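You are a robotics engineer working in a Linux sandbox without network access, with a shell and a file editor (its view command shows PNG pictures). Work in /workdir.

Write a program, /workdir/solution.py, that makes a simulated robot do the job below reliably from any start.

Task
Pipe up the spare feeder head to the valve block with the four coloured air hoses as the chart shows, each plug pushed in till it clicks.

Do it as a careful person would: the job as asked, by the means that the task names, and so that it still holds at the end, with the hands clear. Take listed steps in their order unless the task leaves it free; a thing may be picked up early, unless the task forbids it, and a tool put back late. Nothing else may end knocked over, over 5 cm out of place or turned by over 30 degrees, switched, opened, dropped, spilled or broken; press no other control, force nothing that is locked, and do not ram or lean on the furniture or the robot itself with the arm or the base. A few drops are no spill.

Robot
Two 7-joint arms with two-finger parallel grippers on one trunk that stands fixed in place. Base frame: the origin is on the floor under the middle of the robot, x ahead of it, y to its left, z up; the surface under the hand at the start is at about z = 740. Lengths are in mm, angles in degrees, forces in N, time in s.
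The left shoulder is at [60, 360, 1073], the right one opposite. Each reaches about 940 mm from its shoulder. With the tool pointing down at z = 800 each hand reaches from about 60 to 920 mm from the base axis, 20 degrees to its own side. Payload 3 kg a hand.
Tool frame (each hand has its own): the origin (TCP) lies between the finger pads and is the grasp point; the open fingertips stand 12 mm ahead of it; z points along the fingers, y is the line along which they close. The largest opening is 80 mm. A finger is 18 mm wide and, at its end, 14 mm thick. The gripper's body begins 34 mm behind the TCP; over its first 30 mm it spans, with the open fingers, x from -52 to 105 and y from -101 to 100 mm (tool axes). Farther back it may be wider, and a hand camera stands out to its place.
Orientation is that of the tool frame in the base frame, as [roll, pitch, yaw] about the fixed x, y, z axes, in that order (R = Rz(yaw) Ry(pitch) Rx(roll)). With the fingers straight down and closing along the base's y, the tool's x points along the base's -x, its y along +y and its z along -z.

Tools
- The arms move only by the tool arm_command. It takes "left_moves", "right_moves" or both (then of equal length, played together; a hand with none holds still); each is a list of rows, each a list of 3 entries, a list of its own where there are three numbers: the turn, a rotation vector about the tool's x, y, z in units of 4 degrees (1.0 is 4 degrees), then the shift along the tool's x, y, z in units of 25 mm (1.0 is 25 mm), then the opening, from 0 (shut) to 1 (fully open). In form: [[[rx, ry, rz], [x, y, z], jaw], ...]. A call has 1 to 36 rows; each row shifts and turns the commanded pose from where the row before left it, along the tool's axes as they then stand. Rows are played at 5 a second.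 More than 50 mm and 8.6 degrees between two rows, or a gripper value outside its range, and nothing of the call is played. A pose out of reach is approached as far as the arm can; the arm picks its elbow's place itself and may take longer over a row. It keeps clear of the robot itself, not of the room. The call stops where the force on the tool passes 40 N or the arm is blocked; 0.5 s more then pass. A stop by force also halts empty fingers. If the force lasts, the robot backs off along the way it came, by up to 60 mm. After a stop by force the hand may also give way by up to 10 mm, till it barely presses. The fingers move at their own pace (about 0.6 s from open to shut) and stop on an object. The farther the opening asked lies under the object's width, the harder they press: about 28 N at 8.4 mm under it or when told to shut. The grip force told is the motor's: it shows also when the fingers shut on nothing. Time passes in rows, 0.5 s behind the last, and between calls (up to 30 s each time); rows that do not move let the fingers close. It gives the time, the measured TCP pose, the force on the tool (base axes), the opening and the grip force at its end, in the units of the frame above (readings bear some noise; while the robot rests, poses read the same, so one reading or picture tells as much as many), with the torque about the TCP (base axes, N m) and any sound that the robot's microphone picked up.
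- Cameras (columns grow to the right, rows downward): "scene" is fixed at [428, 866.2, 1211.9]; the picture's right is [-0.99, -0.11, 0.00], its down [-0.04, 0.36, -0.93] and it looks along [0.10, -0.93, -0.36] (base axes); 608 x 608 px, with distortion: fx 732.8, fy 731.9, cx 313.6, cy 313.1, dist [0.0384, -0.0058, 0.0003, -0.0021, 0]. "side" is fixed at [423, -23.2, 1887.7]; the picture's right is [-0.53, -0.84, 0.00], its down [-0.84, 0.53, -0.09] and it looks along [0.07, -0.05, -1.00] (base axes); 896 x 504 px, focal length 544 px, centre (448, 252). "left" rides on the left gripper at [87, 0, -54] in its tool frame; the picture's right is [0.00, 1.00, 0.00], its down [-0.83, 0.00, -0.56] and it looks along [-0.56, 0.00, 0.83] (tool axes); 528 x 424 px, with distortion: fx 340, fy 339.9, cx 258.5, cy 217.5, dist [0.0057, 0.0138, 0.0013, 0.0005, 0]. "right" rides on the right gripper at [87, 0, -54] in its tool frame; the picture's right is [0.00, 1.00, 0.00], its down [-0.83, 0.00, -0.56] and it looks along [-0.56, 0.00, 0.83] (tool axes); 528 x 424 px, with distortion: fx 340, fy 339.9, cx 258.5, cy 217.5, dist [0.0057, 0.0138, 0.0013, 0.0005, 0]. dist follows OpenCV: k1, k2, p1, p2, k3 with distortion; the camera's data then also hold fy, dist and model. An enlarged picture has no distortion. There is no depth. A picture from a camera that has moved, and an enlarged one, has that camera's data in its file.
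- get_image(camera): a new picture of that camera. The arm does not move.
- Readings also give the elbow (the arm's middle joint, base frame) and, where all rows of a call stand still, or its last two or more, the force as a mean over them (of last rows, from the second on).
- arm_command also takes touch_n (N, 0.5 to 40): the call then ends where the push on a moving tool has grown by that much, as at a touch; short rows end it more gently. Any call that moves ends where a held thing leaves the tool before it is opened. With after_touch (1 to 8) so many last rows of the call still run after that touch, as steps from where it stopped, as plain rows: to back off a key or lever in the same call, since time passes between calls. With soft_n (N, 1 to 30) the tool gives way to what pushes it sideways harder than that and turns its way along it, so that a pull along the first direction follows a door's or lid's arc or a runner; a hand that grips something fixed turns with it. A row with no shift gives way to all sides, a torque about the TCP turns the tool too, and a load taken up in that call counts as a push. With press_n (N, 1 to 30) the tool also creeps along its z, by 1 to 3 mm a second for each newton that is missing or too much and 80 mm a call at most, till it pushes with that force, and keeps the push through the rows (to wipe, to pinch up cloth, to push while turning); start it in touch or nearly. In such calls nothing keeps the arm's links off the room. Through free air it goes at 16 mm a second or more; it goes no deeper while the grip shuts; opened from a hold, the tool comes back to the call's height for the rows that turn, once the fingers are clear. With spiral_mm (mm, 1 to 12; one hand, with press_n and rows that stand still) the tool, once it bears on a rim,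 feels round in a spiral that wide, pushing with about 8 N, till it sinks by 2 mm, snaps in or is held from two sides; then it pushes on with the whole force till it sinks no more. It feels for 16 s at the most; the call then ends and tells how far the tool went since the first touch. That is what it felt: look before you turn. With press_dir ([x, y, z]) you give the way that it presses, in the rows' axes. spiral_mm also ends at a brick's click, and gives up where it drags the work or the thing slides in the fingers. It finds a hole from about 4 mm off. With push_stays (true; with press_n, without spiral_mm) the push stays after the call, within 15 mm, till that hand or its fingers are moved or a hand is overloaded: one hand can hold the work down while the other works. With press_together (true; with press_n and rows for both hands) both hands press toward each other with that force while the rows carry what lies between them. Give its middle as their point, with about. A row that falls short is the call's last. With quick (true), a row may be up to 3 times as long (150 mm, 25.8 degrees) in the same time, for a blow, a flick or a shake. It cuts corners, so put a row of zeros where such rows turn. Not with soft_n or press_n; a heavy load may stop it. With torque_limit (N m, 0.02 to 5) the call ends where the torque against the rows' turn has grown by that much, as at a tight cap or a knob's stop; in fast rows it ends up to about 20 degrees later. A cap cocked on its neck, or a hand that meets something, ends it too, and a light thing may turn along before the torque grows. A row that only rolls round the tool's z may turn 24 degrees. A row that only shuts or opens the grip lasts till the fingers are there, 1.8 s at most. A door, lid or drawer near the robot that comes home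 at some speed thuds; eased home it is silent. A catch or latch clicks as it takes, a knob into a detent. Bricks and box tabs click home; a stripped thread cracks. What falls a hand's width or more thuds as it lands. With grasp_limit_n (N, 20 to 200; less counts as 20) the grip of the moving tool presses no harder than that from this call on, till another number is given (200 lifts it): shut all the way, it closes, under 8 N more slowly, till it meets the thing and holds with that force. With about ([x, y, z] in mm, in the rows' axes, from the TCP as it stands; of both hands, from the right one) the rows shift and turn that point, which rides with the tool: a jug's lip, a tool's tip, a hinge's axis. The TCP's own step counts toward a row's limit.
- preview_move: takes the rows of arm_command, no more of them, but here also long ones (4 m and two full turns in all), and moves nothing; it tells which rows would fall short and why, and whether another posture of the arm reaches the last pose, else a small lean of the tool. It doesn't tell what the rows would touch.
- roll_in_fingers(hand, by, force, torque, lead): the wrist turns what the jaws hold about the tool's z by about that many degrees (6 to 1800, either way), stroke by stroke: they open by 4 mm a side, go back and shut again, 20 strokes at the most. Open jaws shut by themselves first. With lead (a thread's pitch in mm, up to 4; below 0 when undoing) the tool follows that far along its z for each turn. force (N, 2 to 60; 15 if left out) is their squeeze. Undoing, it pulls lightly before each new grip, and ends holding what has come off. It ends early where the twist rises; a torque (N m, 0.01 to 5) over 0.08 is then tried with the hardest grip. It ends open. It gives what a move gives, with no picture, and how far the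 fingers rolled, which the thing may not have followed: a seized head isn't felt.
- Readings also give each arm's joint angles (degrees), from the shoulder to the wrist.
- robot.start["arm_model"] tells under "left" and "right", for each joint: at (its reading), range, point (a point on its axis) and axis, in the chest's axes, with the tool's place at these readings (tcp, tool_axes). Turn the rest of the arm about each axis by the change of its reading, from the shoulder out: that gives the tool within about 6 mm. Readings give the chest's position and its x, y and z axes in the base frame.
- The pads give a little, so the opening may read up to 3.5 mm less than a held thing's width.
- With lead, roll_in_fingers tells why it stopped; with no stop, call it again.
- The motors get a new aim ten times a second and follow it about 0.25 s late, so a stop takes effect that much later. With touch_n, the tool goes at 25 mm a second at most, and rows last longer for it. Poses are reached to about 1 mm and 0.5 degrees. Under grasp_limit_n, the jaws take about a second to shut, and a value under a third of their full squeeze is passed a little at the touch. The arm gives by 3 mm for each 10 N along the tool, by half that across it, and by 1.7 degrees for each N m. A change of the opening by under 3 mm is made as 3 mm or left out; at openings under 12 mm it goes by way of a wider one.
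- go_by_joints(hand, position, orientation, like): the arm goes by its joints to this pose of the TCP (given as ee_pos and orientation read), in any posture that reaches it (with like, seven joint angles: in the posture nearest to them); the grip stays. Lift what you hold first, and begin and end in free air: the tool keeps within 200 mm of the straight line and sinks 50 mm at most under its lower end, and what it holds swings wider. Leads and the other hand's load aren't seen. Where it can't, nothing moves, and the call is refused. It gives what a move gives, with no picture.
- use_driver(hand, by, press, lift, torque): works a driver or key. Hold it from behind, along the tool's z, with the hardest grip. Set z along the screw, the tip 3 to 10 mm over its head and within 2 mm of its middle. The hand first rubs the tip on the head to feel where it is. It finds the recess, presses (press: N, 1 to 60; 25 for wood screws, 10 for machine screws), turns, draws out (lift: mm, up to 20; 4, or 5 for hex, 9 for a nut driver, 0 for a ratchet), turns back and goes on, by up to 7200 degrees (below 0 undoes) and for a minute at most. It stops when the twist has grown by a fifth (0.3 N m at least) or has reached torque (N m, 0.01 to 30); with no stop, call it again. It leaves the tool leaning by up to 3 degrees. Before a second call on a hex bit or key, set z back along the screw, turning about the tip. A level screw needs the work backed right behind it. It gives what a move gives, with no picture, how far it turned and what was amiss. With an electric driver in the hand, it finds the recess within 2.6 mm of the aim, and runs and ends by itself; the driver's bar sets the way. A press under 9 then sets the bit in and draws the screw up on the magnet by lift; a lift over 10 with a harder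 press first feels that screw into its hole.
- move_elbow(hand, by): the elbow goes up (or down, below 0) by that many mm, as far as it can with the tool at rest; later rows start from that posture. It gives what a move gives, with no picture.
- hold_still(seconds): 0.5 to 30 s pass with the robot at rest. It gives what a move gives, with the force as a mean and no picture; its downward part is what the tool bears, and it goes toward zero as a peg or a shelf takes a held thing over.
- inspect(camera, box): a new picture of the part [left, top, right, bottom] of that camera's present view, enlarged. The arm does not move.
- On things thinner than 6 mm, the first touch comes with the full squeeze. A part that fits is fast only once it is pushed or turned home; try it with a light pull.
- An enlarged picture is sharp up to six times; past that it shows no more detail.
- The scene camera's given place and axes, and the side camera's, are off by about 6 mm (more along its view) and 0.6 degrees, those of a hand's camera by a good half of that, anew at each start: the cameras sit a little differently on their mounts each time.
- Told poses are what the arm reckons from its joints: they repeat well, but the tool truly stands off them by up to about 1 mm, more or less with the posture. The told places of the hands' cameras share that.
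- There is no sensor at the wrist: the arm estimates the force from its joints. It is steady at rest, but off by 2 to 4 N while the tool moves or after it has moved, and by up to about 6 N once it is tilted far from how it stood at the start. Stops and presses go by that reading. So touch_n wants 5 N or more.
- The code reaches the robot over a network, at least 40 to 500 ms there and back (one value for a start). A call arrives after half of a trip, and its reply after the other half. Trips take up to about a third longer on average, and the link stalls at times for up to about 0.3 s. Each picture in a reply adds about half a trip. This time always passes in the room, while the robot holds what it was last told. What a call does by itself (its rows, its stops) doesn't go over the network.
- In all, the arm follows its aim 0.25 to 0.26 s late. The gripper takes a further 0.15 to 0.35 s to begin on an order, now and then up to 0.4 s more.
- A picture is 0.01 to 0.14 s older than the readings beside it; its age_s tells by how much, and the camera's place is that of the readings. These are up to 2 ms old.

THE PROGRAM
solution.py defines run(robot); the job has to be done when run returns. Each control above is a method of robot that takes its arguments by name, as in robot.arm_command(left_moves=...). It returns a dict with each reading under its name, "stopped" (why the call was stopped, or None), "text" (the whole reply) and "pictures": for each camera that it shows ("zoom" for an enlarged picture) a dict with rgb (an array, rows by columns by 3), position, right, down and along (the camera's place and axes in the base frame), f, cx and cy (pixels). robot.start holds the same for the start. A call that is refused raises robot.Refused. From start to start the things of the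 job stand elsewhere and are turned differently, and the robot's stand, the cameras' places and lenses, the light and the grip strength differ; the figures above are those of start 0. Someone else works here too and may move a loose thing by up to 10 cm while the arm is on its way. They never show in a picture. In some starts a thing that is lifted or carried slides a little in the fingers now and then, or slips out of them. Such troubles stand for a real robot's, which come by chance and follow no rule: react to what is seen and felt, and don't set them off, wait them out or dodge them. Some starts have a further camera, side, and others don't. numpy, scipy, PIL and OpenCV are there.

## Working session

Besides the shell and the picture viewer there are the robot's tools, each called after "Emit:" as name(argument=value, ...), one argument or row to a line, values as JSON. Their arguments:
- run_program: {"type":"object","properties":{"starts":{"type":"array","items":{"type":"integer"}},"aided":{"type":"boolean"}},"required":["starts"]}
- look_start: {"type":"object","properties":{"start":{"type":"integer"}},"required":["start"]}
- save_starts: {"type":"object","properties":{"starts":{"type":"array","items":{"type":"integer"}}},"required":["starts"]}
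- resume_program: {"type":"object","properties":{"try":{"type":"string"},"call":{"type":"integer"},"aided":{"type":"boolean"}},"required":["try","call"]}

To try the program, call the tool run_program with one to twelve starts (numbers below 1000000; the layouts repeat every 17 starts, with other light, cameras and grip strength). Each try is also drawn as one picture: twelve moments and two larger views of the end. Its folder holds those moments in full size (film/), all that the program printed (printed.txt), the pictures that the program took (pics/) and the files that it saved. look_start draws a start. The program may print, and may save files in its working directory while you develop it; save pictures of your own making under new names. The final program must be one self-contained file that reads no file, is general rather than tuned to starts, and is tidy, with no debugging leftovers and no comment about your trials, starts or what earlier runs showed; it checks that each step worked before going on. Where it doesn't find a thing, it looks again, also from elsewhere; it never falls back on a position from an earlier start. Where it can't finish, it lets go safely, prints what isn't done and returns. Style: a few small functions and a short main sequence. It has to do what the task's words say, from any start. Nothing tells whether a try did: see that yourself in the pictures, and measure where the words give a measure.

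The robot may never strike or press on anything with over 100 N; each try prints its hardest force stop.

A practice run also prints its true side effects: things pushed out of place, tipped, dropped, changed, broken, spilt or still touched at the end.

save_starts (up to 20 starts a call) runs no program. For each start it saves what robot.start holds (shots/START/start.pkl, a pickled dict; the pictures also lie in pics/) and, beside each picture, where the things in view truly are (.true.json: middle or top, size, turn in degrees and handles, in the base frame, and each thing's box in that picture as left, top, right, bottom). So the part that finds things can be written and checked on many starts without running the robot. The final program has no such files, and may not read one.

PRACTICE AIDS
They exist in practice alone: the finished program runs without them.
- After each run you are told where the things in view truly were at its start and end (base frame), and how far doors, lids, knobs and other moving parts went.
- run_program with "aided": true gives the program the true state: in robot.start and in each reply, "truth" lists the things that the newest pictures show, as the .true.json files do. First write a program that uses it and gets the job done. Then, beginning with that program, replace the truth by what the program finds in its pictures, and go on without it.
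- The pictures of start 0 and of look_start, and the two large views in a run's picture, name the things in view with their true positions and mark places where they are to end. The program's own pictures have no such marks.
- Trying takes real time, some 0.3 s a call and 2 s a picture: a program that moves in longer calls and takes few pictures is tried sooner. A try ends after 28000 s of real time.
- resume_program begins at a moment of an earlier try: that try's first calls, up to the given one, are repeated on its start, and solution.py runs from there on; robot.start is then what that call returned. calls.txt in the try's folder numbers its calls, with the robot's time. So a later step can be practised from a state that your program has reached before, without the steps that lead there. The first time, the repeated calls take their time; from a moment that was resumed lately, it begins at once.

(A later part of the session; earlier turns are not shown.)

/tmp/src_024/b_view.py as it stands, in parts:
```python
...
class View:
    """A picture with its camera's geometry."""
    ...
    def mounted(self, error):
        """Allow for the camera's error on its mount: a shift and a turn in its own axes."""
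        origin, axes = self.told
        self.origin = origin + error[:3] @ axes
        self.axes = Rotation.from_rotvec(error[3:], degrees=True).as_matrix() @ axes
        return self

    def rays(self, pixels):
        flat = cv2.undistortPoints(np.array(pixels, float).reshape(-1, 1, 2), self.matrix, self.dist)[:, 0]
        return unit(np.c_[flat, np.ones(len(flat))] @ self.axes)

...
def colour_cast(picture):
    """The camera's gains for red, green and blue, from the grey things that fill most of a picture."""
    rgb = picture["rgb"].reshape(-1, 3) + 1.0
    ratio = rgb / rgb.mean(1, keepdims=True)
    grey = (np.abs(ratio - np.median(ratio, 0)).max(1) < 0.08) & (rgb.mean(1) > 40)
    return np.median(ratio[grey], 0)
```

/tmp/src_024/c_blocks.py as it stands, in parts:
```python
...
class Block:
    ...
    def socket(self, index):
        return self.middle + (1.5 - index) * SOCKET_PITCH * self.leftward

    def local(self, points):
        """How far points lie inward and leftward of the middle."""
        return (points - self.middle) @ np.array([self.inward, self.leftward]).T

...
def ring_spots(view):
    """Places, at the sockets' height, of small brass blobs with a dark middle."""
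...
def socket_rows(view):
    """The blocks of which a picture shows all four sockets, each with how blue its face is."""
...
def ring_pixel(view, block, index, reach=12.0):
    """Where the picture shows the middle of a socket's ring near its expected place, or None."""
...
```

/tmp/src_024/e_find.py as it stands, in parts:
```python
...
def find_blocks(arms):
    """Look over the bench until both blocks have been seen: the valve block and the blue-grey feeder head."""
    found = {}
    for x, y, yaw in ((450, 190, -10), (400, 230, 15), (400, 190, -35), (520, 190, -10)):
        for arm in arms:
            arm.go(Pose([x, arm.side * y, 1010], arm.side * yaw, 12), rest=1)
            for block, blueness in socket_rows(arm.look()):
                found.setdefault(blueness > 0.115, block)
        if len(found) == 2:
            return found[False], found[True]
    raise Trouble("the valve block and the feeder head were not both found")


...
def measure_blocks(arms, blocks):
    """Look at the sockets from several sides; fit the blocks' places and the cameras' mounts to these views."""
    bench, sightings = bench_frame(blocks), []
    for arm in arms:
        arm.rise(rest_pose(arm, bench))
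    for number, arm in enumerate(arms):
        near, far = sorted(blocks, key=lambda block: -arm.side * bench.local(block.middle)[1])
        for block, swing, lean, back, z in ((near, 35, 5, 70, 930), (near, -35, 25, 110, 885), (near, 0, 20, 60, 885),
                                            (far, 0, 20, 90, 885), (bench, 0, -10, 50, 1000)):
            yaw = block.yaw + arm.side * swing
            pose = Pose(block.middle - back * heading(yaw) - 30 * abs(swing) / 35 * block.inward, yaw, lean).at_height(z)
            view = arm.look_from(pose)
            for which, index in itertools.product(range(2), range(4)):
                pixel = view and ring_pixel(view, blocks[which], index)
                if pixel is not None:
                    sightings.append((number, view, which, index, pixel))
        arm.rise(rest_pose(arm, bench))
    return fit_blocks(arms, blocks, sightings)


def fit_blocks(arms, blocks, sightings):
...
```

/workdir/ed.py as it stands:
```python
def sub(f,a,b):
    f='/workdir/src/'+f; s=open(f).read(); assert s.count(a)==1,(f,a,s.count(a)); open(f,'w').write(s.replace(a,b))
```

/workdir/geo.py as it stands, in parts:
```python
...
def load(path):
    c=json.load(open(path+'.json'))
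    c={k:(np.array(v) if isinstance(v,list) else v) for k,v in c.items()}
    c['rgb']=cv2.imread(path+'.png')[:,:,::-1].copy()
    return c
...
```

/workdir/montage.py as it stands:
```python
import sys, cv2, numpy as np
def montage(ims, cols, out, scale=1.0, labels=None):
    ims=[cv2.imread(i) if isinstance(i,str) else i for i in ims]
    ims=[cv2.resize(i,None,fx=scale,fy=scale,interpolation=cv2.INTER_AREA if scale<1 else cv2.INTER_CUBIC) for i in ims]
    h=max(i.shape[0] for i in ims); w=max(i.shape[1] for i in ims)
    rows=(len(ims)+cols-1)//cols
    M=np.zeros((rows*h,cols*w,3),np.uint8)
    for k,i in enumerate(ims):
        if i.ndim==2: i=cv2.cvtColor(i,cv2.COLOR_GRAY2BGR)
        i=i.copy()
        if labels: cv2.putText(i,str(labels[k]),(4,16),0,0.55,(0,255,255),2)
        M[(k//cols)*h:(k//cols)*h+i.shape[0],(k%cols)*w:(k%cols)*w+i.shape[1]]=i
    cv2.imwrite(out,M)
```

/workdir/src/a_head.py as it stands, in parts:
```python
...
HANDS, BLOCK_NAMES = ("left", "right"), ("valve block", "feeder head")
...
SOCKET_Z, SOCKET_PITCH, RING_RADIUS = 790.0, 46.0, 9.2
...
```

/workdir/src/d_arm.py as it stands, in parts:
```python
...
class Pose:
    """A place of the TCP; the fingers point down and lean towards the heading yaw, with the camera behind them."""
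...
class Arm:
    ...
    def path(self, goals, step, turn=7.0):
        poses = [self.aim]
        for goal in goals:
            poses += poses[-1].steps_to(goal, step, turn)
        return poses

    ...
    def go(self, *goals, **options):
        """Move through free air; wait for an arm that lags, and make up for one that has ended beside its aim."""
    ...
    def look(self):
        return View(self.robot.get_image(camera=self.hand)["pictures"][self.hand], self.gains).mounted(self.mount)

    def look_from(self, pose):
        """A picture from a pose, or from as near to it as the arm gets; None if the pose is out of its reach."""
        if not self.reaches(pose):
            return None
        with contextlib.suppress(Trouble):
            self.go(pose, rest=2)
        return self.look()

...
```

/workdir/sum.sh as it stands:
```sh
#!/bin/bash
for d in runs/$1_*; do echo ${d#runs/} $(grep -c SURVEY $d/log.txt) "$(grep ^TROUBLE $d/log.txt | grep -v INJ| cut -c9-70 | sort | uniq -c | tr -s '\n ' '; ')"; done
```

```bash
cd /workdir && ./sum.sh 027; cut -c1-170 runs/027_start113/log.txt | head -50; python3 -c "
from montage import *
import glob
f=sorted(glob.glob('runs/027_start113/pics/*.png'))
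print(f)
f=[x for x in f if '000_' not in x]
montage(f,4,'v/a.png',0.75,[x.split('/')[-1] for x in f])
"
```

```text
027_start100 12 
027_start102 12 
027_start103 9 
027_start105 12 
027_start106 12 
027_start108 11 
027_start109 15  1 the right hand did not arrive (out of reach);
027_start110 10 
027_start111 12 
027_start112 12 
027_start113 0 
027_start114 11 
# 1 1.7 l 5  [449.1, 190.4, 1010.3] [179.7, 11.9, 170.0] F [1.8, 1.0, 0.0] o 80.0 J [17, -22, 8, 155, -1, 36, 15] 
# 2 get_image left
# 3 4.2 r 7  [450.2, -189.9, 1009.9] [179.9, 12.2, -170.0] F [-1.0, -0.6, -2.1] o 80.0 J [12, -22, 12, 155, 3, 35, 12] 
# 4 get_image right
# 5 6.3 l 5  [399.4, 230.6, 1010.0] [-179.9, 11.8, -164.9] F [3.3, 1.0, 1.0] o 80.0 J [11, -34, 13, 163, 0, 41, 38] 
# 6 get_image left
# 7 8.4 r 5  [399.6, -229.6, 1009.6] [179.8, 12.1, 165.0] F [1.7, 0.0, -3.2] o 80.0 J [7, -35, 18, 163, 4, 40, 35] 
# 8 get_image right
# 9 11.4 l 9  [399.9, 189.9, 1009.6] [180.0, 12.2, 145.2] F [1.5, 0.5, 3.8] o 80.0 J [28, -31, -2, 162, 1, 36, -10] 
# 10 get_image left
# 11 14.3 r 9  [400.0, -189.8, 1010.0] [-179.8, 12.0, -145.0] F [-1.0, -0.3, -2.1] o 80.0 J [24, -31, 2, 162, 5, 37, -12] 
# 12 get_image right
# 13 17.4 l 10  [496.0, 444.4, 1109.7] [-179.9, -9.9, 175.0] F [0.3, 2.1, 2.0] o 80.0 J [8, -14, -16, 126, -6, 77, -11] 
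# 14 20.3 r 11  [412.9, -512.2, 1109.3] [-179.8, -10.1, 174.9] F [-1.7, 0.6, -1.1] o 80.0 J [-5, -25, -15, 136, -9, 78, -10] 
# 16 24.1 l 14  [572.4, 46.1, 929.4] [-179.8, 4.9, -149.6] F [2.4, 1.9, 0.6] o 80.0 J [28, 18, 5, 117, -9, 43, 69] 
# 17 get_image left
# 19 28.1 l 13  [548.9, 151.6, 885.1] [179.9, 24.9, 140.1] F [2.0, 1.1, 4.2] o 80.0 J [-18, 16, 37, 146, -8, -1, -15] 
# 20 get_image left
# 22 31.1 l 8  [603.7, 83.6, 884.7] [-179.9, 20.0, 175.4] F [2.7, 1.9, 2.5] o 80.0 J [42, 22, -15, 127, -11, 13, 34] 
# 23 get_image left
# 25 34.3 l 9  [555.2, -172.9, 884.7] [-179.9, 20.0, 175.0] F [4.2, 2.3, -0.2] o 80.0 J [60, 39, -13, 96, -11, 32, 55] 
# 26 get_image left
# 28 37.1 l 7  [603.7, -46.9, 1000.6] [-180.0, -9.7, 174.8] F [1.1, 0.5, 2.8] o 80.0 J [38, 32, -4, 82, 7, 75, 28] 
# 29 get_image left
# 30 41.2 l 15  [496.3, 444.2, 1109.2] [179.9, -9.9, 175.2] F [1.6, 1.2, 1.1] o 80.0 J [18, -15, -26, 126, -9, 78, -8] 
# 32 45.0 r 14  [561.0, -133.0, 929.1] [-179.9, 4.8, 139.8] F [-1.0, 1.3, -2.0] o 80.0 J [12, 11, 13, 128, -11, 40, 73] 
# 33 get_image right
# 35 49.0 r 13  [519.5, -233.2, 884.7] [180.0, 24.9, -150.3] F [-0.2, 0.6, -3.7] o 80.0 J [-39, 10, 49, 156, -12, -6, -10] 
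# 36 get_image right
# 38 52.1 r 8  [584.8, -176.1, 884.8] [-179.8, 20.1, 174.8] F [-0.6, 0.1, -1.1] o 80.0 J [44, 16, -24, 138, -15, 10, 40] 
# 39 get_image right
# 41 55.2 r 9  [573.5, 86.7, 884.5] [-179.9, 20.3, 175.2] F [0.1, 0.2, -2.2] o 80.0 J [60, 33, -18, 108, -12, 28, 60] 
# 42 get_image right
# 44 58.0 r 7  [603.7, -47.1, 1000.0] [179.8, -10.0, 175.1] F [0.1, -0.1, -1.6] o 80.0 J [36, 22, -9, 98, 10, 69, 28] 
# 45 get_image right
# 46 62.1 r 15  [412.9, -512.1, 1109.1] [179.8, -10.0, 175.2] F [1.0, 2.9, -2.3] o 80.0 J [16, -29, -32, 136, -16, 80, -3] 
['runs/027_start113/pics/000_left.png', 'runs/027_start113/pics/000_right.png', 'runs/027_start113/pics/000_scene.png', 'runs/027_start113/pics/000_side.png', 'runs/027_start113/pics/002_left.png', 'runs/027_start113/pics/004_right.png', 'runs/027_start113/pics/007_left.png', 'runs/027_start113/pics/009_right.png', 'runs/027_start113/pics/012_left.png', 'runs/027_start113/pics/014_right.png', 'runs/027_start113/pics/021_left.png', 'runs/027_start113/pics/024_left.png', 'runs/027_start113/pics/028_left.png', 'runs/027_start113/pics/031_left.png', 'runs/027_start113/pics/035_left.png', 'runs/027_start113/pics/040_right.png', 'runs/027_start113/pics/043_right.png', 'runs/027_start113/pics/047_right.png', 'runs/027_start113/pics/050_right.png', 'runs/027_start113/pics/054_right.png']
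```

View /workdir/v/a.png

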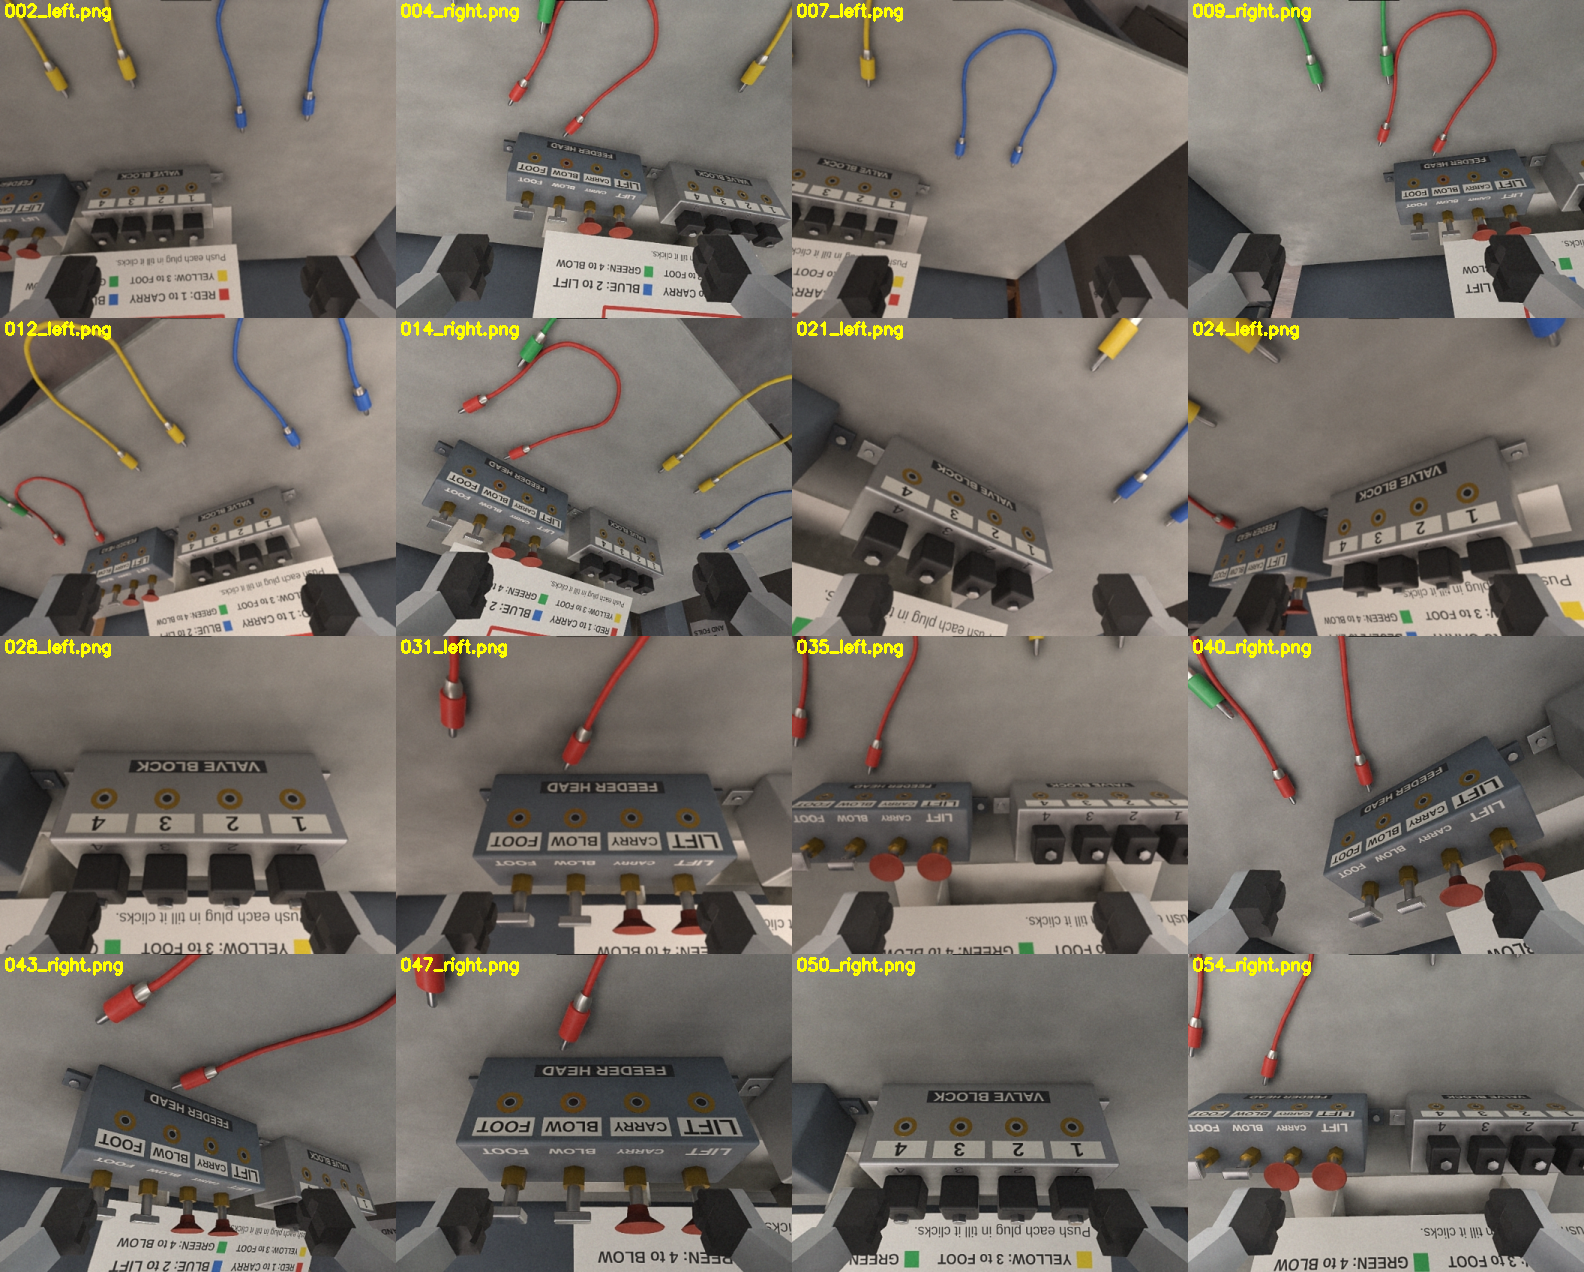

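```bash
cd /workdir && cat > t42.py <<'E'
from dev import *
f=[x[:-4] for x in sorted(glob.glob('runs/027_start113/pics/*.png')) if '000_' not in x]
g={h:colour_cast(load(f'runs/027_start113/pics/000_{h}')) for h in HANDS}; print(g)
found={}
for x in f[:6]:
    v=View(load(x),g[x.split('_')[-1]])
    r=socket_rows(v); print(x[-9:],len(ring_spots(v)),[(b.middle,round(b.yaw,1),round(bl,3)) for b,bl in r])
    for b,bl in r: found.setdefault(bl>0.115,b)
blocks=found[False],found[True]
for x in f[6:]:
    v=View(load(x),g[x.split('_')[-1]])
    print(x[-9:],[int(ring_pixel(v,b,i) is not None) for b in blocks for i in range(4)],[(b.middle,round(b.yaw,1),round(bl,3)) for b,bl in socket_rows(v)])
for r in glob.glob('runs/*start11/cal.pkl')+glob.glob('runs/*start28/cal.pkl'): print(pickle.load(open(r,'rb'))['blocks'])
E
python3 t42.py
```

```text
{'left': array([1.1, 1. , 0.9]), 'right': array([1., 1., 1.])}
/002_left 6 [(array([663.2,  78.1, 790. ]), -4.8, 0.017), (array([663.3,  78.1, 790. ]), -4.9, 0.015)]
004_right 11 [(array([645.4,  78.7, 790. ]), -4.0, 0.044), (array([645.4,  78.5, 790. ]), -4.7, 0.043)]
/007_left 5 [(array([663.8,  78.7, 790. ]), -4.4, 0.015), (array([663.5,  79.4, 790. ]), -5.0, 0.01)]
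009_right 7 []
/012_left 8 [(array([664.5,  77. , 790. ]), -4.4, 0.015), (array([664.4,  77.1, 790. ]), -4.2, 0.016), (array([ 644.1, -181.4,  790. ]), -5.3, 0.181), (array([ 644.8, -182.7,  790. ]), -4.7, 0.182)]
014_right 12 [(array([ 624. , -173.2,  790. ]), -4.7, 0.188), (array([ 623.9, -173.2,  790. ]), -4.6, 0.187), (array([643.1,  73.6, 790. ]), -4.7, 0.037), (array([642.9,  73.5, 790. ]), -4.6, 0.035)]
/021_left [1, 1, 1, 1, 0, 0, 0, 0] [(array([659.6,  85. , 790. ]), -4.6, 0.031), (array([659.6,  84.9, 790. ]), -4.7, 0.03)]
/024_left [1, 1, 1, 1, 1, 1, 1, 1] [(array([666.6,  74.5, 790. ]), -4.5, 0.0), (array([666.6,  74.7, 790. ]), -4.7, 0.001), (array([ 644.7, -192.8,  790. ]), -4.7, 0.176)]
/028_left [1, 1, 1, 1, 0, 0, 0, 0] [(array([662.7,  82.3, 790. ]), -4.6, 0.013), (array([662.8,  82.1, 790. ]), -4.6, 0.014)]
/031_left [0, 0, 0, 0, 0, 0, 1, 1] [(array([ 642.4, -168.6,  790. ]), -4.5, 0.196), (array([ 642.6, -168.4,  790. ]), -4.5, 0.198)]
/035_left [1, 1, 1, 1, 0, 0, 1, 1] [(array([660. ,  83.3, 790. ]), -4.6, 0.02), (array([659.8,  83.2, 790. ]), -4.6, 0.02), (array([ 639.1, -172.4,  790. ]), -4.7, 0.185), (array([ 638.9, -172.4,  790. ]), -4.9, 0.182)]
040_right [0, 0, 0, 0, 0, 0, 0, 0] [(array([ 631. , -165.4,  790. ]), -5.1, 0.183), (array([ 630.9, -165.5,  790. ]), -5.2, 0.175)]
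043_right [0, 0, 0, 0, 0, 0, 0, 1] [(array([ 623.7, -174.4,  790. ]), -4.5, 0.189), (array([ 623.6, -174.6,  790. ]), -4.2, 0.181)]
047_right [0, 0, 0, 0, 0, 0, 0, 0] [(array([ 627.8, -168.3,  790. ]), -4.8, 0.18), (array([ 627.8, -168.2,  790. ]), -4.9, 0.181)]
050_right [1, 1, 1, 1, 0, 0, 0, 0] [(array([648.1,  82.9, 790. ]), -5.0, 0.018), (array([648.,  83., 790.]), -4.9, 0.019)]
054_right [0, 0, 0, 0, 0, 0, 0, 0] [(array([650.1,  83.2, 790. ]), -4.8, 0.027), (array([650. ,  83.1, 790. ]), -4.8, 0.026), (array([ 629.2, -168.9,  790. ]), -5.1, 0.16), (array([ 629.1, -168.7,  790. ]), -4.9, 0.162)]
[(array([655.2,  80.8, 789.8]), -4.660885581445481), (array([ 634.2, -170.5,  789.9]), -4.701986304052928)]
[(array([655.2,  80.2, 789.9]), -4.708886842668498), (array([ 634.1, -171. ,  789.9]), -4.726249589380349)]
[(array([655.2,  80. , 790.2]), -4.729646458841992), (array([ 634.5, -171.2,  789.8]), -4.7702240167436685)]
```

```bash
cd /workdir && python3 - <<'E'
from ed import sub
sub('e_find.py','''    """Look over the bench until both blocks have been seen: the valve block and the blue-grey feeder head."""
    found = {}
''','''    """Look over the bench until two blocks have been seen side by side: the valve block and the bluer feeder head."""
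    found = []
''')
sub('e_find.py','''(520, 190, -10)):''','''(520, 190, -10), (480, 190, -30)):''')
sub('e_find.py','''            arm.go(Pose([x, arm.side * y, 1010], arm.side * yaw, 12), rest=1)
            for block, blueness in socket_rows(arm.look()):
                found.setdefault(blueness > 0.115, block)
        if len(found) == 2:
            return found[False], found[True]
''','''            view = arm.look_from(Pose([x, arm.side * y, 1010], arm.side * yaw, 12))
            found += socket_rows(view) if view else []
        for (valve, grey), (feeder, blue) in itertools.permutations(found, 2):
            inward, leftward = abs(valve.local(feeder.middle))
            if blue > grey + 0.07 and inward < 40 and 4 * SOCKET_PITCH < leftward < 7 * SOCKET_PITCH:
                return valve, feeder
''')
sub('e_find.py','''            for which, index in itertools.product(range(2), range(4)):
                pixel = view and ring_pixel(view, blocks[which], index)
                if pixel is not None:
                    sightings.append((number, view, which, index, pixel))
''','''            sightings += [(number, view, *ring) for ring in rings_in(view, blocks)] if view else []
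''')
s=open('src/c_blocks.py').read().rstrip('\n')+'''


def rings_in(view, blocks):
    """The sockets of these blocks that a picture shows: the block's number, the socket's number and its pixel."""
    rows = [row for row, _ in socket_rows(view)]
    for (which, block), index in itertools.product(enumerate(blocks), range(4)):
        as_seen = next((row for row in rows if np.linalg.norm(row.middle - block.middle) < 35), block)
        pixel = ring_pixel(view, as_seen, index)
        if pixel is not None:
            yield which, index, pixel

'''
open('src/c_blocks.py','w').write(s)
E
cat > t43.py <<'E'
from dev import *
import re
class A: pass
for run in sorted(sum([glob.glob(f'runs/{p}_*') for p in sys.argv[1:]],[])):
    f=[x[:-4] for x in sorted(glob.glob(run+'/pics/*.png')) if '000_' not in x and 'zoom' not in x]
    g={h:colour_cast(load(f'{run}/pics/000_{h}')) for h in HANDS}
    V=[(x.split('_')[-1],View(load(x),g[x.split('_')[-1]])) for x in f[:20]]
    n=0
    while V[n][0]!=V[n+1][0]: n+=2
    found=[]; res=None
    for k,(h,v) in enumerate(V[:n]):
        found+=socket_rows(v)
        if k%2 and not res:
            for (valve, grey), (feeder, blue) in itertools.permutations(found, 2):
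                inward, leftward = abs(valve.local(feeder.middle))
                if blue > grey + 0.07 and inward < 40 and 4 * SOCKET_PITCH < leftward < 7 * SOCKET_PITCH: res=(valve,feeder); kk=k+1; bl=blue-grey; break
    S=[(HANDS.index(h),v,*r) for h,v in V[n:n+10] for r in rings_in(v,res)]
    arms=[A(),A()]; B=fit_blocks(arms,res,S)
    r=np.array([np.linalg.norm(np.cross(B[w].socket(i)-v.mounted(arms[a].mount).origin,v.rays(p)[0])) for a,v,w,i,p in S])
    old=pickle.load(open(run+'/cal.pkl','rb'))['blocks'] if os.path.exists(run+'/cal.pkl') else [(0,0)]*2
    print(run[5:],n,kk,round(bl,2),len(S),'res',r.mean().round(2),r.max().round(1),B[0].middle-old[0][0],B[1].middle-old[1][0],arms[0].mount,arms[1].mount)
E
python3 t43.py 024 027; ls shots | wc -l
```

```text
024_start27 2 2 0.19 56 res 0.21 0.5 [-0. -0.  0.] [ 0.1 -0.   0. ] [ 1.  -1.   2.5 -0.2  0.1 -0. ] [-0.7  0.1 -5.   0.2  0.  -0.1]
024_start30 2 2 0.19 55 res 0.2 0.4 [ 0.1  0.1 -0.2] [-0.1  0.1 -0.1] [-2.2  0.3  2.  -0.3  0.   0.3] [ 1.1  1.6 -0.6  0.1 -0.  -0.1]
024_start32 2 2 0.16 54 res 0.14 0.3 [ 0.   0.  -0.1] [0. 0. 0.] [-1.4  4.1  5.  -0.  -0.1  0.1] [-3.  -1.5  1.3 -0.   0.1  0.3]
024_start33 2 2 0.17 56 res 0.24 0.6 [-0.1 -0.1 -0.1] [-0.2 -0.2 -0. ] [-2.  -5.2  6.7  0.3 -0.1 -0.4] [-3.5 -1.3 -5.3 -0.1  0.3  0.3]
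024_start36 2 2 0.17 56 res 0.18 0.5 [-0.1  0.  -0.1] [-0.   0.1 -0.1] [ 4.5 -2.4  4.   0.3 -0.3 -0. ] [ 1.1  0.1 -6.6  0.  -0.   0.1]
024_start39 2 2 0.18 52 res 0.15 0.4 [ 0.  -0.1 -0.2] [-0.4  0.1  0.1] [ 1.  -0.7  9.  -0.1  0.   0.4] [-1.5 -0.8  8.  -0.2  0.2  0.1]
024_start43 2 2 0.16 50 res 0.15 0.4 [-0.  0. -0.] [ 0.  0. -0.] [ 2.4  3.6 -2.5 -0.   0.1 -0.2] [-1.4  3.5 -1.  -0.  -0.4  0. ]
024_start44 2 2 0.19 56 res 0.29 0.7 [-0.1  0.   0. ] [ 0.   0.  -0.1] [ 1.9 -0.7  4.   0.1  0.   0.5] [1.6 0.1 3.7 0.1 0.1 0.4]
024_start48 2 2 0.17 57 res 0.24 0.8 [-0.1 -0.1  0.2] [ 0.1 -0.1  0.3] [-1.2 -2.5  6.8  0.4  0.2  0. ] [-5.  -0.1 -7.3  0.4 -0.1  0.1]
024_start49 2 2 0.16 55 res 0.15 0.4 [0. 0. 0.] [ 0.  -0.1 -0. ] [ 0.3  1.7 -5.4 -0.   0.1  0. ] [-0.4 -0.9 -0.8  0.2 -0.1  0.2]
024_start61 2 2 0.23 56 res 0.14 0.4 [-0.1  0.1  0. ] [-0.  0. -0.] [ 0.2 -0.4 -3.8  0.1  0.1 -0.1] [-0.1 -0.6  1.7 -0.1 -0.2  0.3]
024_start65 2 2 0.21 55 res 0.22 0.5 [ 0.  0. -0.] [0.1 0.  0. ] [ 2.   2.   3.8  0.1  0.  -0.1] [-1.   0.9 -2.6  0.  -0.1  0.1]
027_start100 2 2 0.15 56 res 0.14 0.4 [-0.1  0.1 -0. ] [-0.1  0.1  0. ] [-0.1 -0.4 -1.2  0.1 -0.   0. ] [-1.2  2.1  0.4  0.   0.  -0.2]
027_start102 2 2 0.18 56 res 0.13 0.3 [-0.1 -0.1 -0. ] [-0.1 -0.2 -0. ] [-1.9 -1.   4.3 -0.  -0.  -0.2] [-1.4 -3.3  2.9  0.2  0.1 -0. ]
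027_start103 2 2 0.16 55 res 0.42 1.0 [-0.1  0.2  0.1] [0.1 0.2 0.1] [-1.1 -2.7 -5.6  0.1 -0.2 -0.5] [-3.7  3.3 -0.4  0.1 -0.3 -0.3]
027_start105 2 2 0.24 56 res 0.19 0.5 [ 0.2  0.1 -0.1] [ 0.1 -0.  -0. ] [-1.5  2.6  3.   0.2 -0.  -0.2] [-4.3 -3.   1.2  0.3  0.   0.2]
027_start106 2 2 0.17 55 res 0.17 0.4 [ 0.1 -0.1 -0.1] [ 0.1 -0.  -0.1] [ 1.4 -5.1  8.5 -0.   0.1  0.3] [ 0.2 -2.2  1.4 -0.1 -0.3 -0.3]
027_start108 2 2 0.2 56 res 0.17 0.4 [ 0.1  0.  -0.1] [0.  0.  0.1] [-2.7 -0.8  1.5  0.1 -0.4  0.2] [-4.  -0.9 -3.7  0.  -0.1 -0.5]
027_start109 2 2 0.22 55 res 0.15 0.4 [-0.   0.1  0. ] [-0.   0.1 -0. ] [ 2.8 -2.1 -4.3  0.5  0.4  0.4] [-0.4  1.3 -3.7 -0.2 -0.  -0.2]
027_start110 2 2 0.27 51 res 0.17 0.4 [ 0.   0.1 -0. ] [ 0.  0. -0.] [-3.7  1.4 -2.3  0.2 -0.   0. ] [-1.3  2.4  8.9 -0.  -0.1  0.2]
027_start111 2 2 0.17 54 res 0.15 0.3 [ 0.   0.1 -0.1] [-0.   0.1 -0. ] [-0.7  3.  -3.9  0.1 -0.  -0.2] [-1.2 -0.3 -3.5 -0.1 -0.   0.2]
027_start112 2 2 0.21 55 res 0.22 0.7 [ 0. -0.  0.] [-0.1  0.   0.1] [ 1.4  0.6  3.1  0.1 -0.   0.1] [-5.3 -2.2 11.8  0.1 -0.2  0.3]
027_start113 6 6 0.16 52 res 0.18 0.5 [655.   79.6 790.4] [ 633.8 -171.5  790.4] [-4.1 -3.7  2.6 -0.1 -0.3 -0.1] [-2.6  3.   2.   0.4  0.   0. ]
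027_start114 2 2 0.19 56 res 0.17 0.5 [-0.   0.1 -0. ] [-0.2  0.4 -0. ] [ 2.5  0.5  7.  -0.1 -0.4 -0.5] [-2.8 -2.3  0.9  0.1  0.   0. ]
17
```

Emit:
save_starts(
  starts=[200,201,202,203,204,205,206,207,208,209,210,211,212,213,214,215,216,217,218,219],
)

```text
shots/200: start.pkl, pics/000_scene.true.json, pics/000_right.true.json, pics/000_left.true.json, pics/000_side.true.json
shots/201: start.pkl, pics/000_scene.true.json, pics/000_right.true.json, pics/000_left.true.json, pics/000_side.true.json
shots/202: start.pkl, pics/000_scene.true.json, pics/000_right.true.json, pics/000_left.true.json, pics/000_side.true.json
shots/203: start.pkl, pics/000_scene.true.json, pics/000_right.true.json, pics/000_left.true.json, pics/000_side.true.json
shots/204: start.pkl, pics/000_scene.true.json, pics/000_right.true.json, pics/000_left.true.json, pics/000_side.true.json
shots/205: start.pkl, pics/000_scene.true.json, pics/000_right.true.json, pics/000_left.true.json, pics/000_side.true.json
shots/206: start.pkl, pics/000_scene.true.json, pics/000_right.true.json, pics/000_left.true.json, pics/000_side.true.json
shots/207: start.pkl, pics/000_scene.true.json, pics/000_right.true.json, pics/000_left.true.json, pics/000_side.true.json
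shots/208: start.pkl, pics/000_scene.true.json, pics/000_right.true.json, pics/000_left.true.json, pics/000_side.true.json
shots/209: start.pkl, pics/000_scene.true.json, pics/000_right.true.json, pics/000_left.true.json, pics/000_side.true.json
shots/210: start.pkl, pics/000_scene.true.json, pics/000_right.true.json, pics/000_left.true.json, pics/000_side.true.json
shots/211: start.pkl, pics/000_scene.true.json, pics/000_right.true.json, pics/000_left.true.json, pics/000_side.true.json
shots/212: start.pkl, pics/000_scene.true.json, pics/000_right.true.json, pics/000_left.true.json, pics/000_side.true.json
shots/213: start.pkl, pics/000_scene.true.json, pics/000_right.true.json, pics/000_left.true.json, pics/000_side.true.json
shots/214: start.pkl, pics/000_scene.true.json, pics/000_right.true.json, pics/000_left.true.json, pics/000_side.true.json
shots/215: start.pkl, pics/000_scene.true.json, pics/000_right.true.json, pics/000_left.true.json, pics/000_side.true.json
shots/216: start.pkl, pics/000_scene.true.json, pics/000_right.true.json, pics/000_left.true.json, pics/000_side.true.json
shots/217: start.pkl, pics/000_scene.true.json, pics/000_right.true.json, pics/000_left.true.json, pics/000_side.true.json
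shots/218: start.pkl, pics/000_scene.true.json, pics/000_right.true.json, pics/000_left.true.json, pics/000_side.true.json
shots/219: start.pkl, pics/000_scene.true.json, pics/000_right.true.json, pics/000_left.true.json, pics/000_side.true.json
```

Emit:
save_starts(
  starts=[220,221,222,223,224,225,226,227,228,229,230,231,232,233,234,235,236,237,238,239],
)

```text
shots/220: start.pkl, pics/000_scene.true.json, pics/000_right.true.json, pics/000_left.true.json, pics/000_side.true.json
shots/221: start.pkl, pics/000_scene.true.json, pics/000_right.true.json, pics/000_left.true.json, pics/000_side.true.json
shots/222: start.pkl, pics/000_scene.true.json, pics/000_right.true.json, pics/000_left.true.json, pics/000_side.true.json
shots/223: start.pkl, pics/000_scene.true.json, pics/000_right.true.json, pics/000_left.true.json, pics/000_side.true.json
shots/224: start.pkl, pics/000_scene.true.json, pics/000_right.true.json, pics/000_left.true.json, pics/000_side.true.json
shots/225: start.pkl, pics/000_scene.true.json, pics/000_right.true.json, pics/000_left.true.json, pics/000_side.true.json
shots/226: start.pkl, pics/000_scene.true.json, pics/000_right.true.json, pics/000_left.true.json, pics/000_side.true.json
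shots/227: start.pkl, pics/000_scene.true.json, pics/000_right.true.json, pics/000_left.true.json, pics/000_side.true.json
shots/228: start.pkl, pics/000_scene.true.json, pics/000_right.true.json, pics/000_left.true.json, pics/000_side.true.json
shots/229: start.pkl, pics/000_scene.true.json, pics/000_right.true.json, pics/000_left.true.json, pics/000_side.true.json
shots/230: start.pkl, pics/000_scene.true.json, pics/000_right.true.json, pics/000_left.true.json, pics/000_side.true.json
shots/231: start.pkl, pics/000_scene.true.json, pics/000_right.true.json, pics/000_left.true.json, pics/000_side.true.json
shots/232: start.pkl, pics/000_scene.true.json, pics/000_right.true.json, pics/000_left.true.json, pics/000_side.true.json
shots/233: start.pkl, pics/000_scene.true.json, pics/000_right.true.json, pics/000_left.true.json, pics/000_side.true.json
shots/234: start.pkl, pics/000_scene.true.json, pics/000_right.true.json, pics/000_left.true.json, pics/000_side.true.json
shots/235: start.pkl, pics/000_scene.true.json, pics/000_right.true.json, pics/000_left.true.json, pics/000_side.true.json
shots/236: start.pkl, pics/000_scene.true.json, pics/000_right.true.json, pics/000_left.true.json, pics/000_side.true.json
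shots/237: start.pkl, pics/000_scene.true.json, pics/000_right.true.json, pics/000_left.true.json, pics/000_side.true.json
shots/238: start.pkl, pics/000_scene.true.json, pics/000_right.true.json, pics/000_left.true.json, pics/000_side.true.json
shots/239: start.pkl, pics/000_scene.true.json, pics/000_right.true.json, pics/000_left.true.json, pics/000_side.true.json
```

Emit:
save_starts(
  starts=[240,241,242,243,244,245,246,247,248,249,250,251,252,253,254,255,256,257,258,259],
)

```text
shots/240: start.pkl, pics/000_scene.true.json, pics/000_right.true.json, pics/000_left.true.json, pics/000_side.true.json
shots/241: start.pkl, pics/000_scene.true.json, pics/000_right.true.json, pics/000_left.true.json, pics/000_side.true.json
shots/242: start.pkl, pics/000_scene.true.json, pics/000_right.true.json, pics/000_left.true.json, pics/000_side.true.json
shots/243: start.pkl, pics/000_scene.true.json, pics/000_right.true.json, pics/000_left.true.json, pics/000_side.true.json
shots/244: start.pkl, pics/000_scene.true.json, pics/000_right.true.json, pics/000_left.true.json, pics/000_side.true.json
shots/245: start.pkl, pics/000_scene.true.json, pics/000_right.true.json, pics/000_left.true.json, pics/000_side.true.json
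shots/246: start.pkl, pics/000_scene.true.json, pics/000_right.true.json, pics/000_left.true.json, pics/000_side.true.json
shots/247: start.pkl, pics/000_scene.true.json, pics/000_right.true.json, pics/000_left.true.json, pics/000_side.true.json
shots/248: start.pkl, pics/000_scene.true.json, pics/000_right.true.json, pics/000_left.true.json, pics/000_side.true.json
shots/249: start.pkl, pics/000_scene.true.json, pics/000_right.true.json, pics/000_left.true.json, pics/000_side.true.json
shots/250: start.pkl, pics/000_scene.true.json, pics/000_right.true.json, pics/000_left.true.json, pics/000_side.true.json
shots/251: start.pkl, pics/000_scene.true.json, pics/000_right.true.json, pics/000_left.true.json, pics/000_side.true.json
shots/252: start.pkl, pics/000_scene.true.json, pics/000_right.true.json, pics/000_left.true.json, pics/000_side.true.json
shots/253: start.pkl, pics/000_scene.true.json, pics/000_right.true.json, pics/000_left.true.json, pics/000_side.true.json
shots/254: start.pkl, pics/000_scene.true.json, pics/000_right.true.json, pics/000_left.true.json, pics/000_side.true.json
shots/255: start.pkl, pics/000_scene.true.json, pics/000_right.true.json, pics/000_left.true.json, pics/000_side.true.json
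shots/256: start.pkl, pics/000_scene.true.json, pics/000_right.true.json, pics/000_left.true.json, pics/000_side.true.json
shots/257: start.pkl, pics/000_scene.true.json, pics/000_right.true.json, pics/000_left.true.json, pics/000_side.true.json
shots/258: start.pkl, pics/000_scene.true.json, pics/000_right.true.json, pics/000_left.true.json, pics/000_side.true.json
shots/259: start.pkl, pics/000_scene.true.json, pics/000_right.true.json, pics/000_left.true.json, pics/000_side.true.json
```

Emit:
save_starts(
  starts=[260,261,262,263,264,265,266,267,268,269,270,271,272,273,274,275,276,277,278,279],
)

```text
shots/260: start.pkl, pics/000_scene.true.json, pics/000_right.true.json, pics/000_left.true.json, pics/000_side.true.json
shots/261: start.pkl, pics/000_scene.true.json, pics/000_right.true.json, pics/000_left.true.json, pics/000_side.true.json
shots/262: start.pkl, pics/000_scene.true.json, pics/000_right.true.json, pics/000_left.true.json, pics/000_side.true.json
shots/263: start.pkl, pics/000_scene.true.json, pics/000_right.true.json, pics/000_left.true.json, pics/000_side.true.json
shots/264: start.pkl, pics/000_scene.true.json, pics/000_right.true.json, pics/000_left.true.json, pics/000_side.true.json
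shots/265: start.pkl, pics/000_scene.true.json, pics/000_right.true.json, pics/000_left.true.json, pics/000_side.true.json
shots/266: start.pkl, pics/000_scene.true.json, pics/000_right.true.json, pics/000_left.true.json, pics/000_side.true.json
shots/267: start.pkl, pics/000_scene.true.json, pics/000_right.true.json, pics/000_left.true.json, pics/000_side.true.json
shots/268: start.pkl, pics/000_scene.true.json, pics/000_right.true.json, pics/000_left.true.json, pics/000_side.true.json
shots/269: start.pkl, pics/000_scene.true.json, pics/000_right.true.json, pics/000_left.true.json, pics/000_side.true.json
shots/270: start.pkl, pics/000_scene.true.json, pics/000_right.true.json, pics/000_left.true.json, pics/000_side.true.json
shots/271: start.pkl, pics/000_scene.true.json, pics/000_right.true.json, pics/000_left.true.json, pics/000_side.true.json
shots/272: start.pkl, pics/000_scene.true.json, pics/000_right.true.json, pics/000_left.true.json, pics/000_side.true.json
shots/273: start.pkl, pics/000_scene.true.json, pics/000_right.true.json, pics/000_left.true.json, pics/000_side.true.json
shots/274: start.pkl, pics/000_scene.true.json, pics/000_right.true.json, pics/000_left.true.json, pics/000_side.true.json
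shots/275: start.pkl, pics/000_scene.true.json, pics/000_right.true.json, pics/000_left.true.json, pics/000_side.true.json
shots/276: start.pkl, pics/000_scene.true.json, pics/000_right.true.json, pics/000_left.true.json, pics/000_side.true.json
shots/277: start.pkl, pics/000_scene.true.json, pics/000_right.true.json, pics/000_left.true.json, pics/000_side.true.json
shots/278: start.pkl, pics/000_scene.true.json, pics/000_right.true.json, pics/000_left.true.json, pics/000_side.true.json
shots/279: start.pkl, pics/000_scene.true.json, pics/000_right.true.json, pics/000_left.true.json, pics/000_side.true.json
```

Emit:
save_starts(
  starts=[280,281,282,283,284,285,286,287,288,289,290,291,292,293,294,295,296,297,298,299],
)

```text
shots/280: start.pkl, pics/000_scene.true.json, pics/000_right.true.json, pics/000_left.true.json, pics/000_side.true.json
shots/281: start.pkl, pics/000_scene.true.json, pics/000_right.true.json, pics/000_left.true.json, pics/000_side.true.json
shots/282: start.pkl, pics/000_scene.true.json, pics/000_right.true.json, pics/000_left.true.json, pics/000_side.true.json
shots/283: start.pkl, pics/000_scene.true.json, pics/000_right.true.json, pics/000_left.true.json, pics/000_side.true.json
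shots/284: start.pkl, pics/000_scene.true.json, pics/000_right.true.json, pics/000_left.true.json, pics/000_side.true.json
shots/285: start.pkl, pics/000_scene.true.json, pics/000_right.true.json, pics/000_left.true.json, pics/000_side.true.json
shots/286: start.pkl, pics/000_scene.true.json, pics/000_right.true.json, pics/000_left.true.json, pics/000_side.true.json
shots/287: start.pkl, pics/000_scene.true.json, pics/000_right.true.json, pics/000_left.true.json, pics/000_side.true.json
shots/288: start.pkl, pics/000_scene.true.json, pics/000_right.true.json, pics/000_left.true.json, pics/000_side.true.json
shots/289: start.pkl, pics/000_scene.true.json, pics/000_right.true.json, pics/000_left.true.json, pics/000_side.true.json
shots/290: start.pkl, pics/000_scene.true.json, pics/000_right.true.json, pics/000_left.true.json, pics/000_side.true.json
shots/291: start.pkl, pics/000_scene.true.json, pics/000_right.true.json, pics/000_left.true.json, pics/000_side.true.json
shots/292: start.pkl, pics/000_scene.true.json, pics/000_right.true.json, pics/000_left.true.json, pics/000_side.true.json
shots/293: start.pkl, pics/000_scene.true.json, pics/000_right.true.json, pics/000_left.true.json, pics/000_side.true.json
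shots/294: start.pkl, pics/000_scene.true.json, pics/000_right.true.json, pics/000_left.true.json, pics/000_side.true.json
shots/295: start.pkl, pics/000_scene.true.json, pics/000_right.true.json, pics/000_left.true.json, pics/000_side.true.json
shots/296: start.pkl, pics/000_scene.true.json, pics/000_right.true.json, pics/000_left.true.json, pics/000_side.true.json
shots/297: start.pkl, pics/000_scene.true.json, pics/000_right.true.json, pics/000_left.true.json, pics/000_side.true.json
shots/298: start.pkl, pics/000_scene.true.json, pics/000_right.true.json, pics/000_left.true.json, pics/000_side.true.json
shots/299: start.pkl, pics/000_scene.true.json, pics/000_right.true.json, pics/000_left.true.json, pics/000_side.true.json
```

```bash
cd /workdir && cat > t44.py <<'E'
from dev import *
def stats(d):
    out=[]
    for h in HANDS:
        p=load(f'{d}/pics/000_{h}'); g=colour_cast(p); im=p['rgb'].astype(np.float32); grey=im.mean(2)
        noise=np.median(np.abs(im[...,0]-im[...,2]-cv2.GaussianBlur(im[...,0]-im[...,2],(0,0),3)))
        out.append([np.percentile(grey,70),np.log(g[0]/g[2]),np.log(g[1]**2/g[0]/g[2])/2,noise])
    return np.array(out)
new={s:stats(f'shots/{s}') for s in range(200,300)}
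old={d[5:]:stats(d) for d in glob.glob('runs/02[147]_*') }
for k,name in enumerate(['bright','warm','green','noise']):
    for lab,D in (('new',new),('old',old)):
        lo=sorted(D,key=lambda s:D[s][:,k].min())[:4]; hi=sorted(D,key=lambda s:-D[s][:,k].max())[:4]
        print(name,lab,'low',[(s,round(float(D[s][:,k].min()),2)) for s in lo],'high',[(s,round(float(D[s][:,k].max()),2)) for s in hi])
P=np.array([[*pickle.load(open(f'shots/{s}/start.pkl','rb'))[k]] for s in range(200,300) for k in ('chest position',)])
print(P.min(0),P.max(0))
E
python3 t44.py
```

```text
bright new low [(223, 77.67), (200, 89.0), (206, 89.67), (247, 93.33)] high [(277, 167.67), (217, 162.33), (280, 144.33), (276, 144.0)]
bright old low [('024_start49', 85.67), ('024_start30', 87.33), ('027_start106', 90.33), ('027_start103', 94.33)] high [('024_start32', 156.33), ('024_start65', 147.0), ('027_start100', 139.0), ('024_start44', 138.0)]
warm new low [(202, -0.21), (279, -0.2), (230, -0.18), (263, -0.14)] high [(232, 0.3), (254, 0.18), (241, 0.17), (226, 0.17)]
warm old low [('024_start43', -0.19), ('027_start114', -0.14), ('027_start111', -0.13), ('027_start105', -0.12)] high [('027_start113', 0.14), ('027_start112', 0.13), ('024_start48', 0.12), ('024_start44', 0.1)]
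green new low [(232, -0.04), (211, -0.02), (281, -0.0), (234, -0.0)] high [(275, 0.06), (219, 0.06), (276, 0.06), (237, 0.05)]
green old low [('024_start36', -0.01), ('024_start43', -0.0), ('027_start113', -0.0), ('021_start20', 0.0)] high [('027_start112', 0.05), ('027_start114', 0.05), ('024_start61', 0.04), ('021_start29', 0.04)]
noise new low [(269, 0.44), (248, 0.45), (275, 0.47), (286, 0.47)] high [(259, 1.32), (285, 1.31), (288, 1.3), (290, 1.23)]
noise old low [('027_start102', 0.45), ('021_start27', 0.47), ('024_start27', 0.47), ('024_start30', 0.48)] high [('024_start48', 1.37), ('021_start31', 1.3), ('027_start113', 1.22), ('021_start29', 1.17)]
[  -0.2   -0.3 1072.7] [   0.4    0.3 1073.3]
```

```bash
cd /workdir && python3 -c "
from dev import *
L=[(s,h) for s in (232,211,223,277,202,254,275,259) for h in HANDS]
montage([f'shots/{s}/pics/000_{h}.png' for s,h in L],4,'v/a.png',0.6,[f'{s}{h[0]} '+' '.join('%.2f'%g for g in colour_cast(load(f'shots/{s}/pics/000_{h}'))) for s,h in L])
P=np.array([[*d['left_ee_pos'],*d['right_ee_pos']] for d in [pickle.load(open(f'shots/{s}/start.pkl','rb')) for s in range(200,300)]]); print(P.min(0),P.max(0))
"
```

```text
[ 406.2  -36.5 1034.7  360.  -469.4 1033.7] [ 678.9  453.7 1140.4  672.9  -44.  1142.4]
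```

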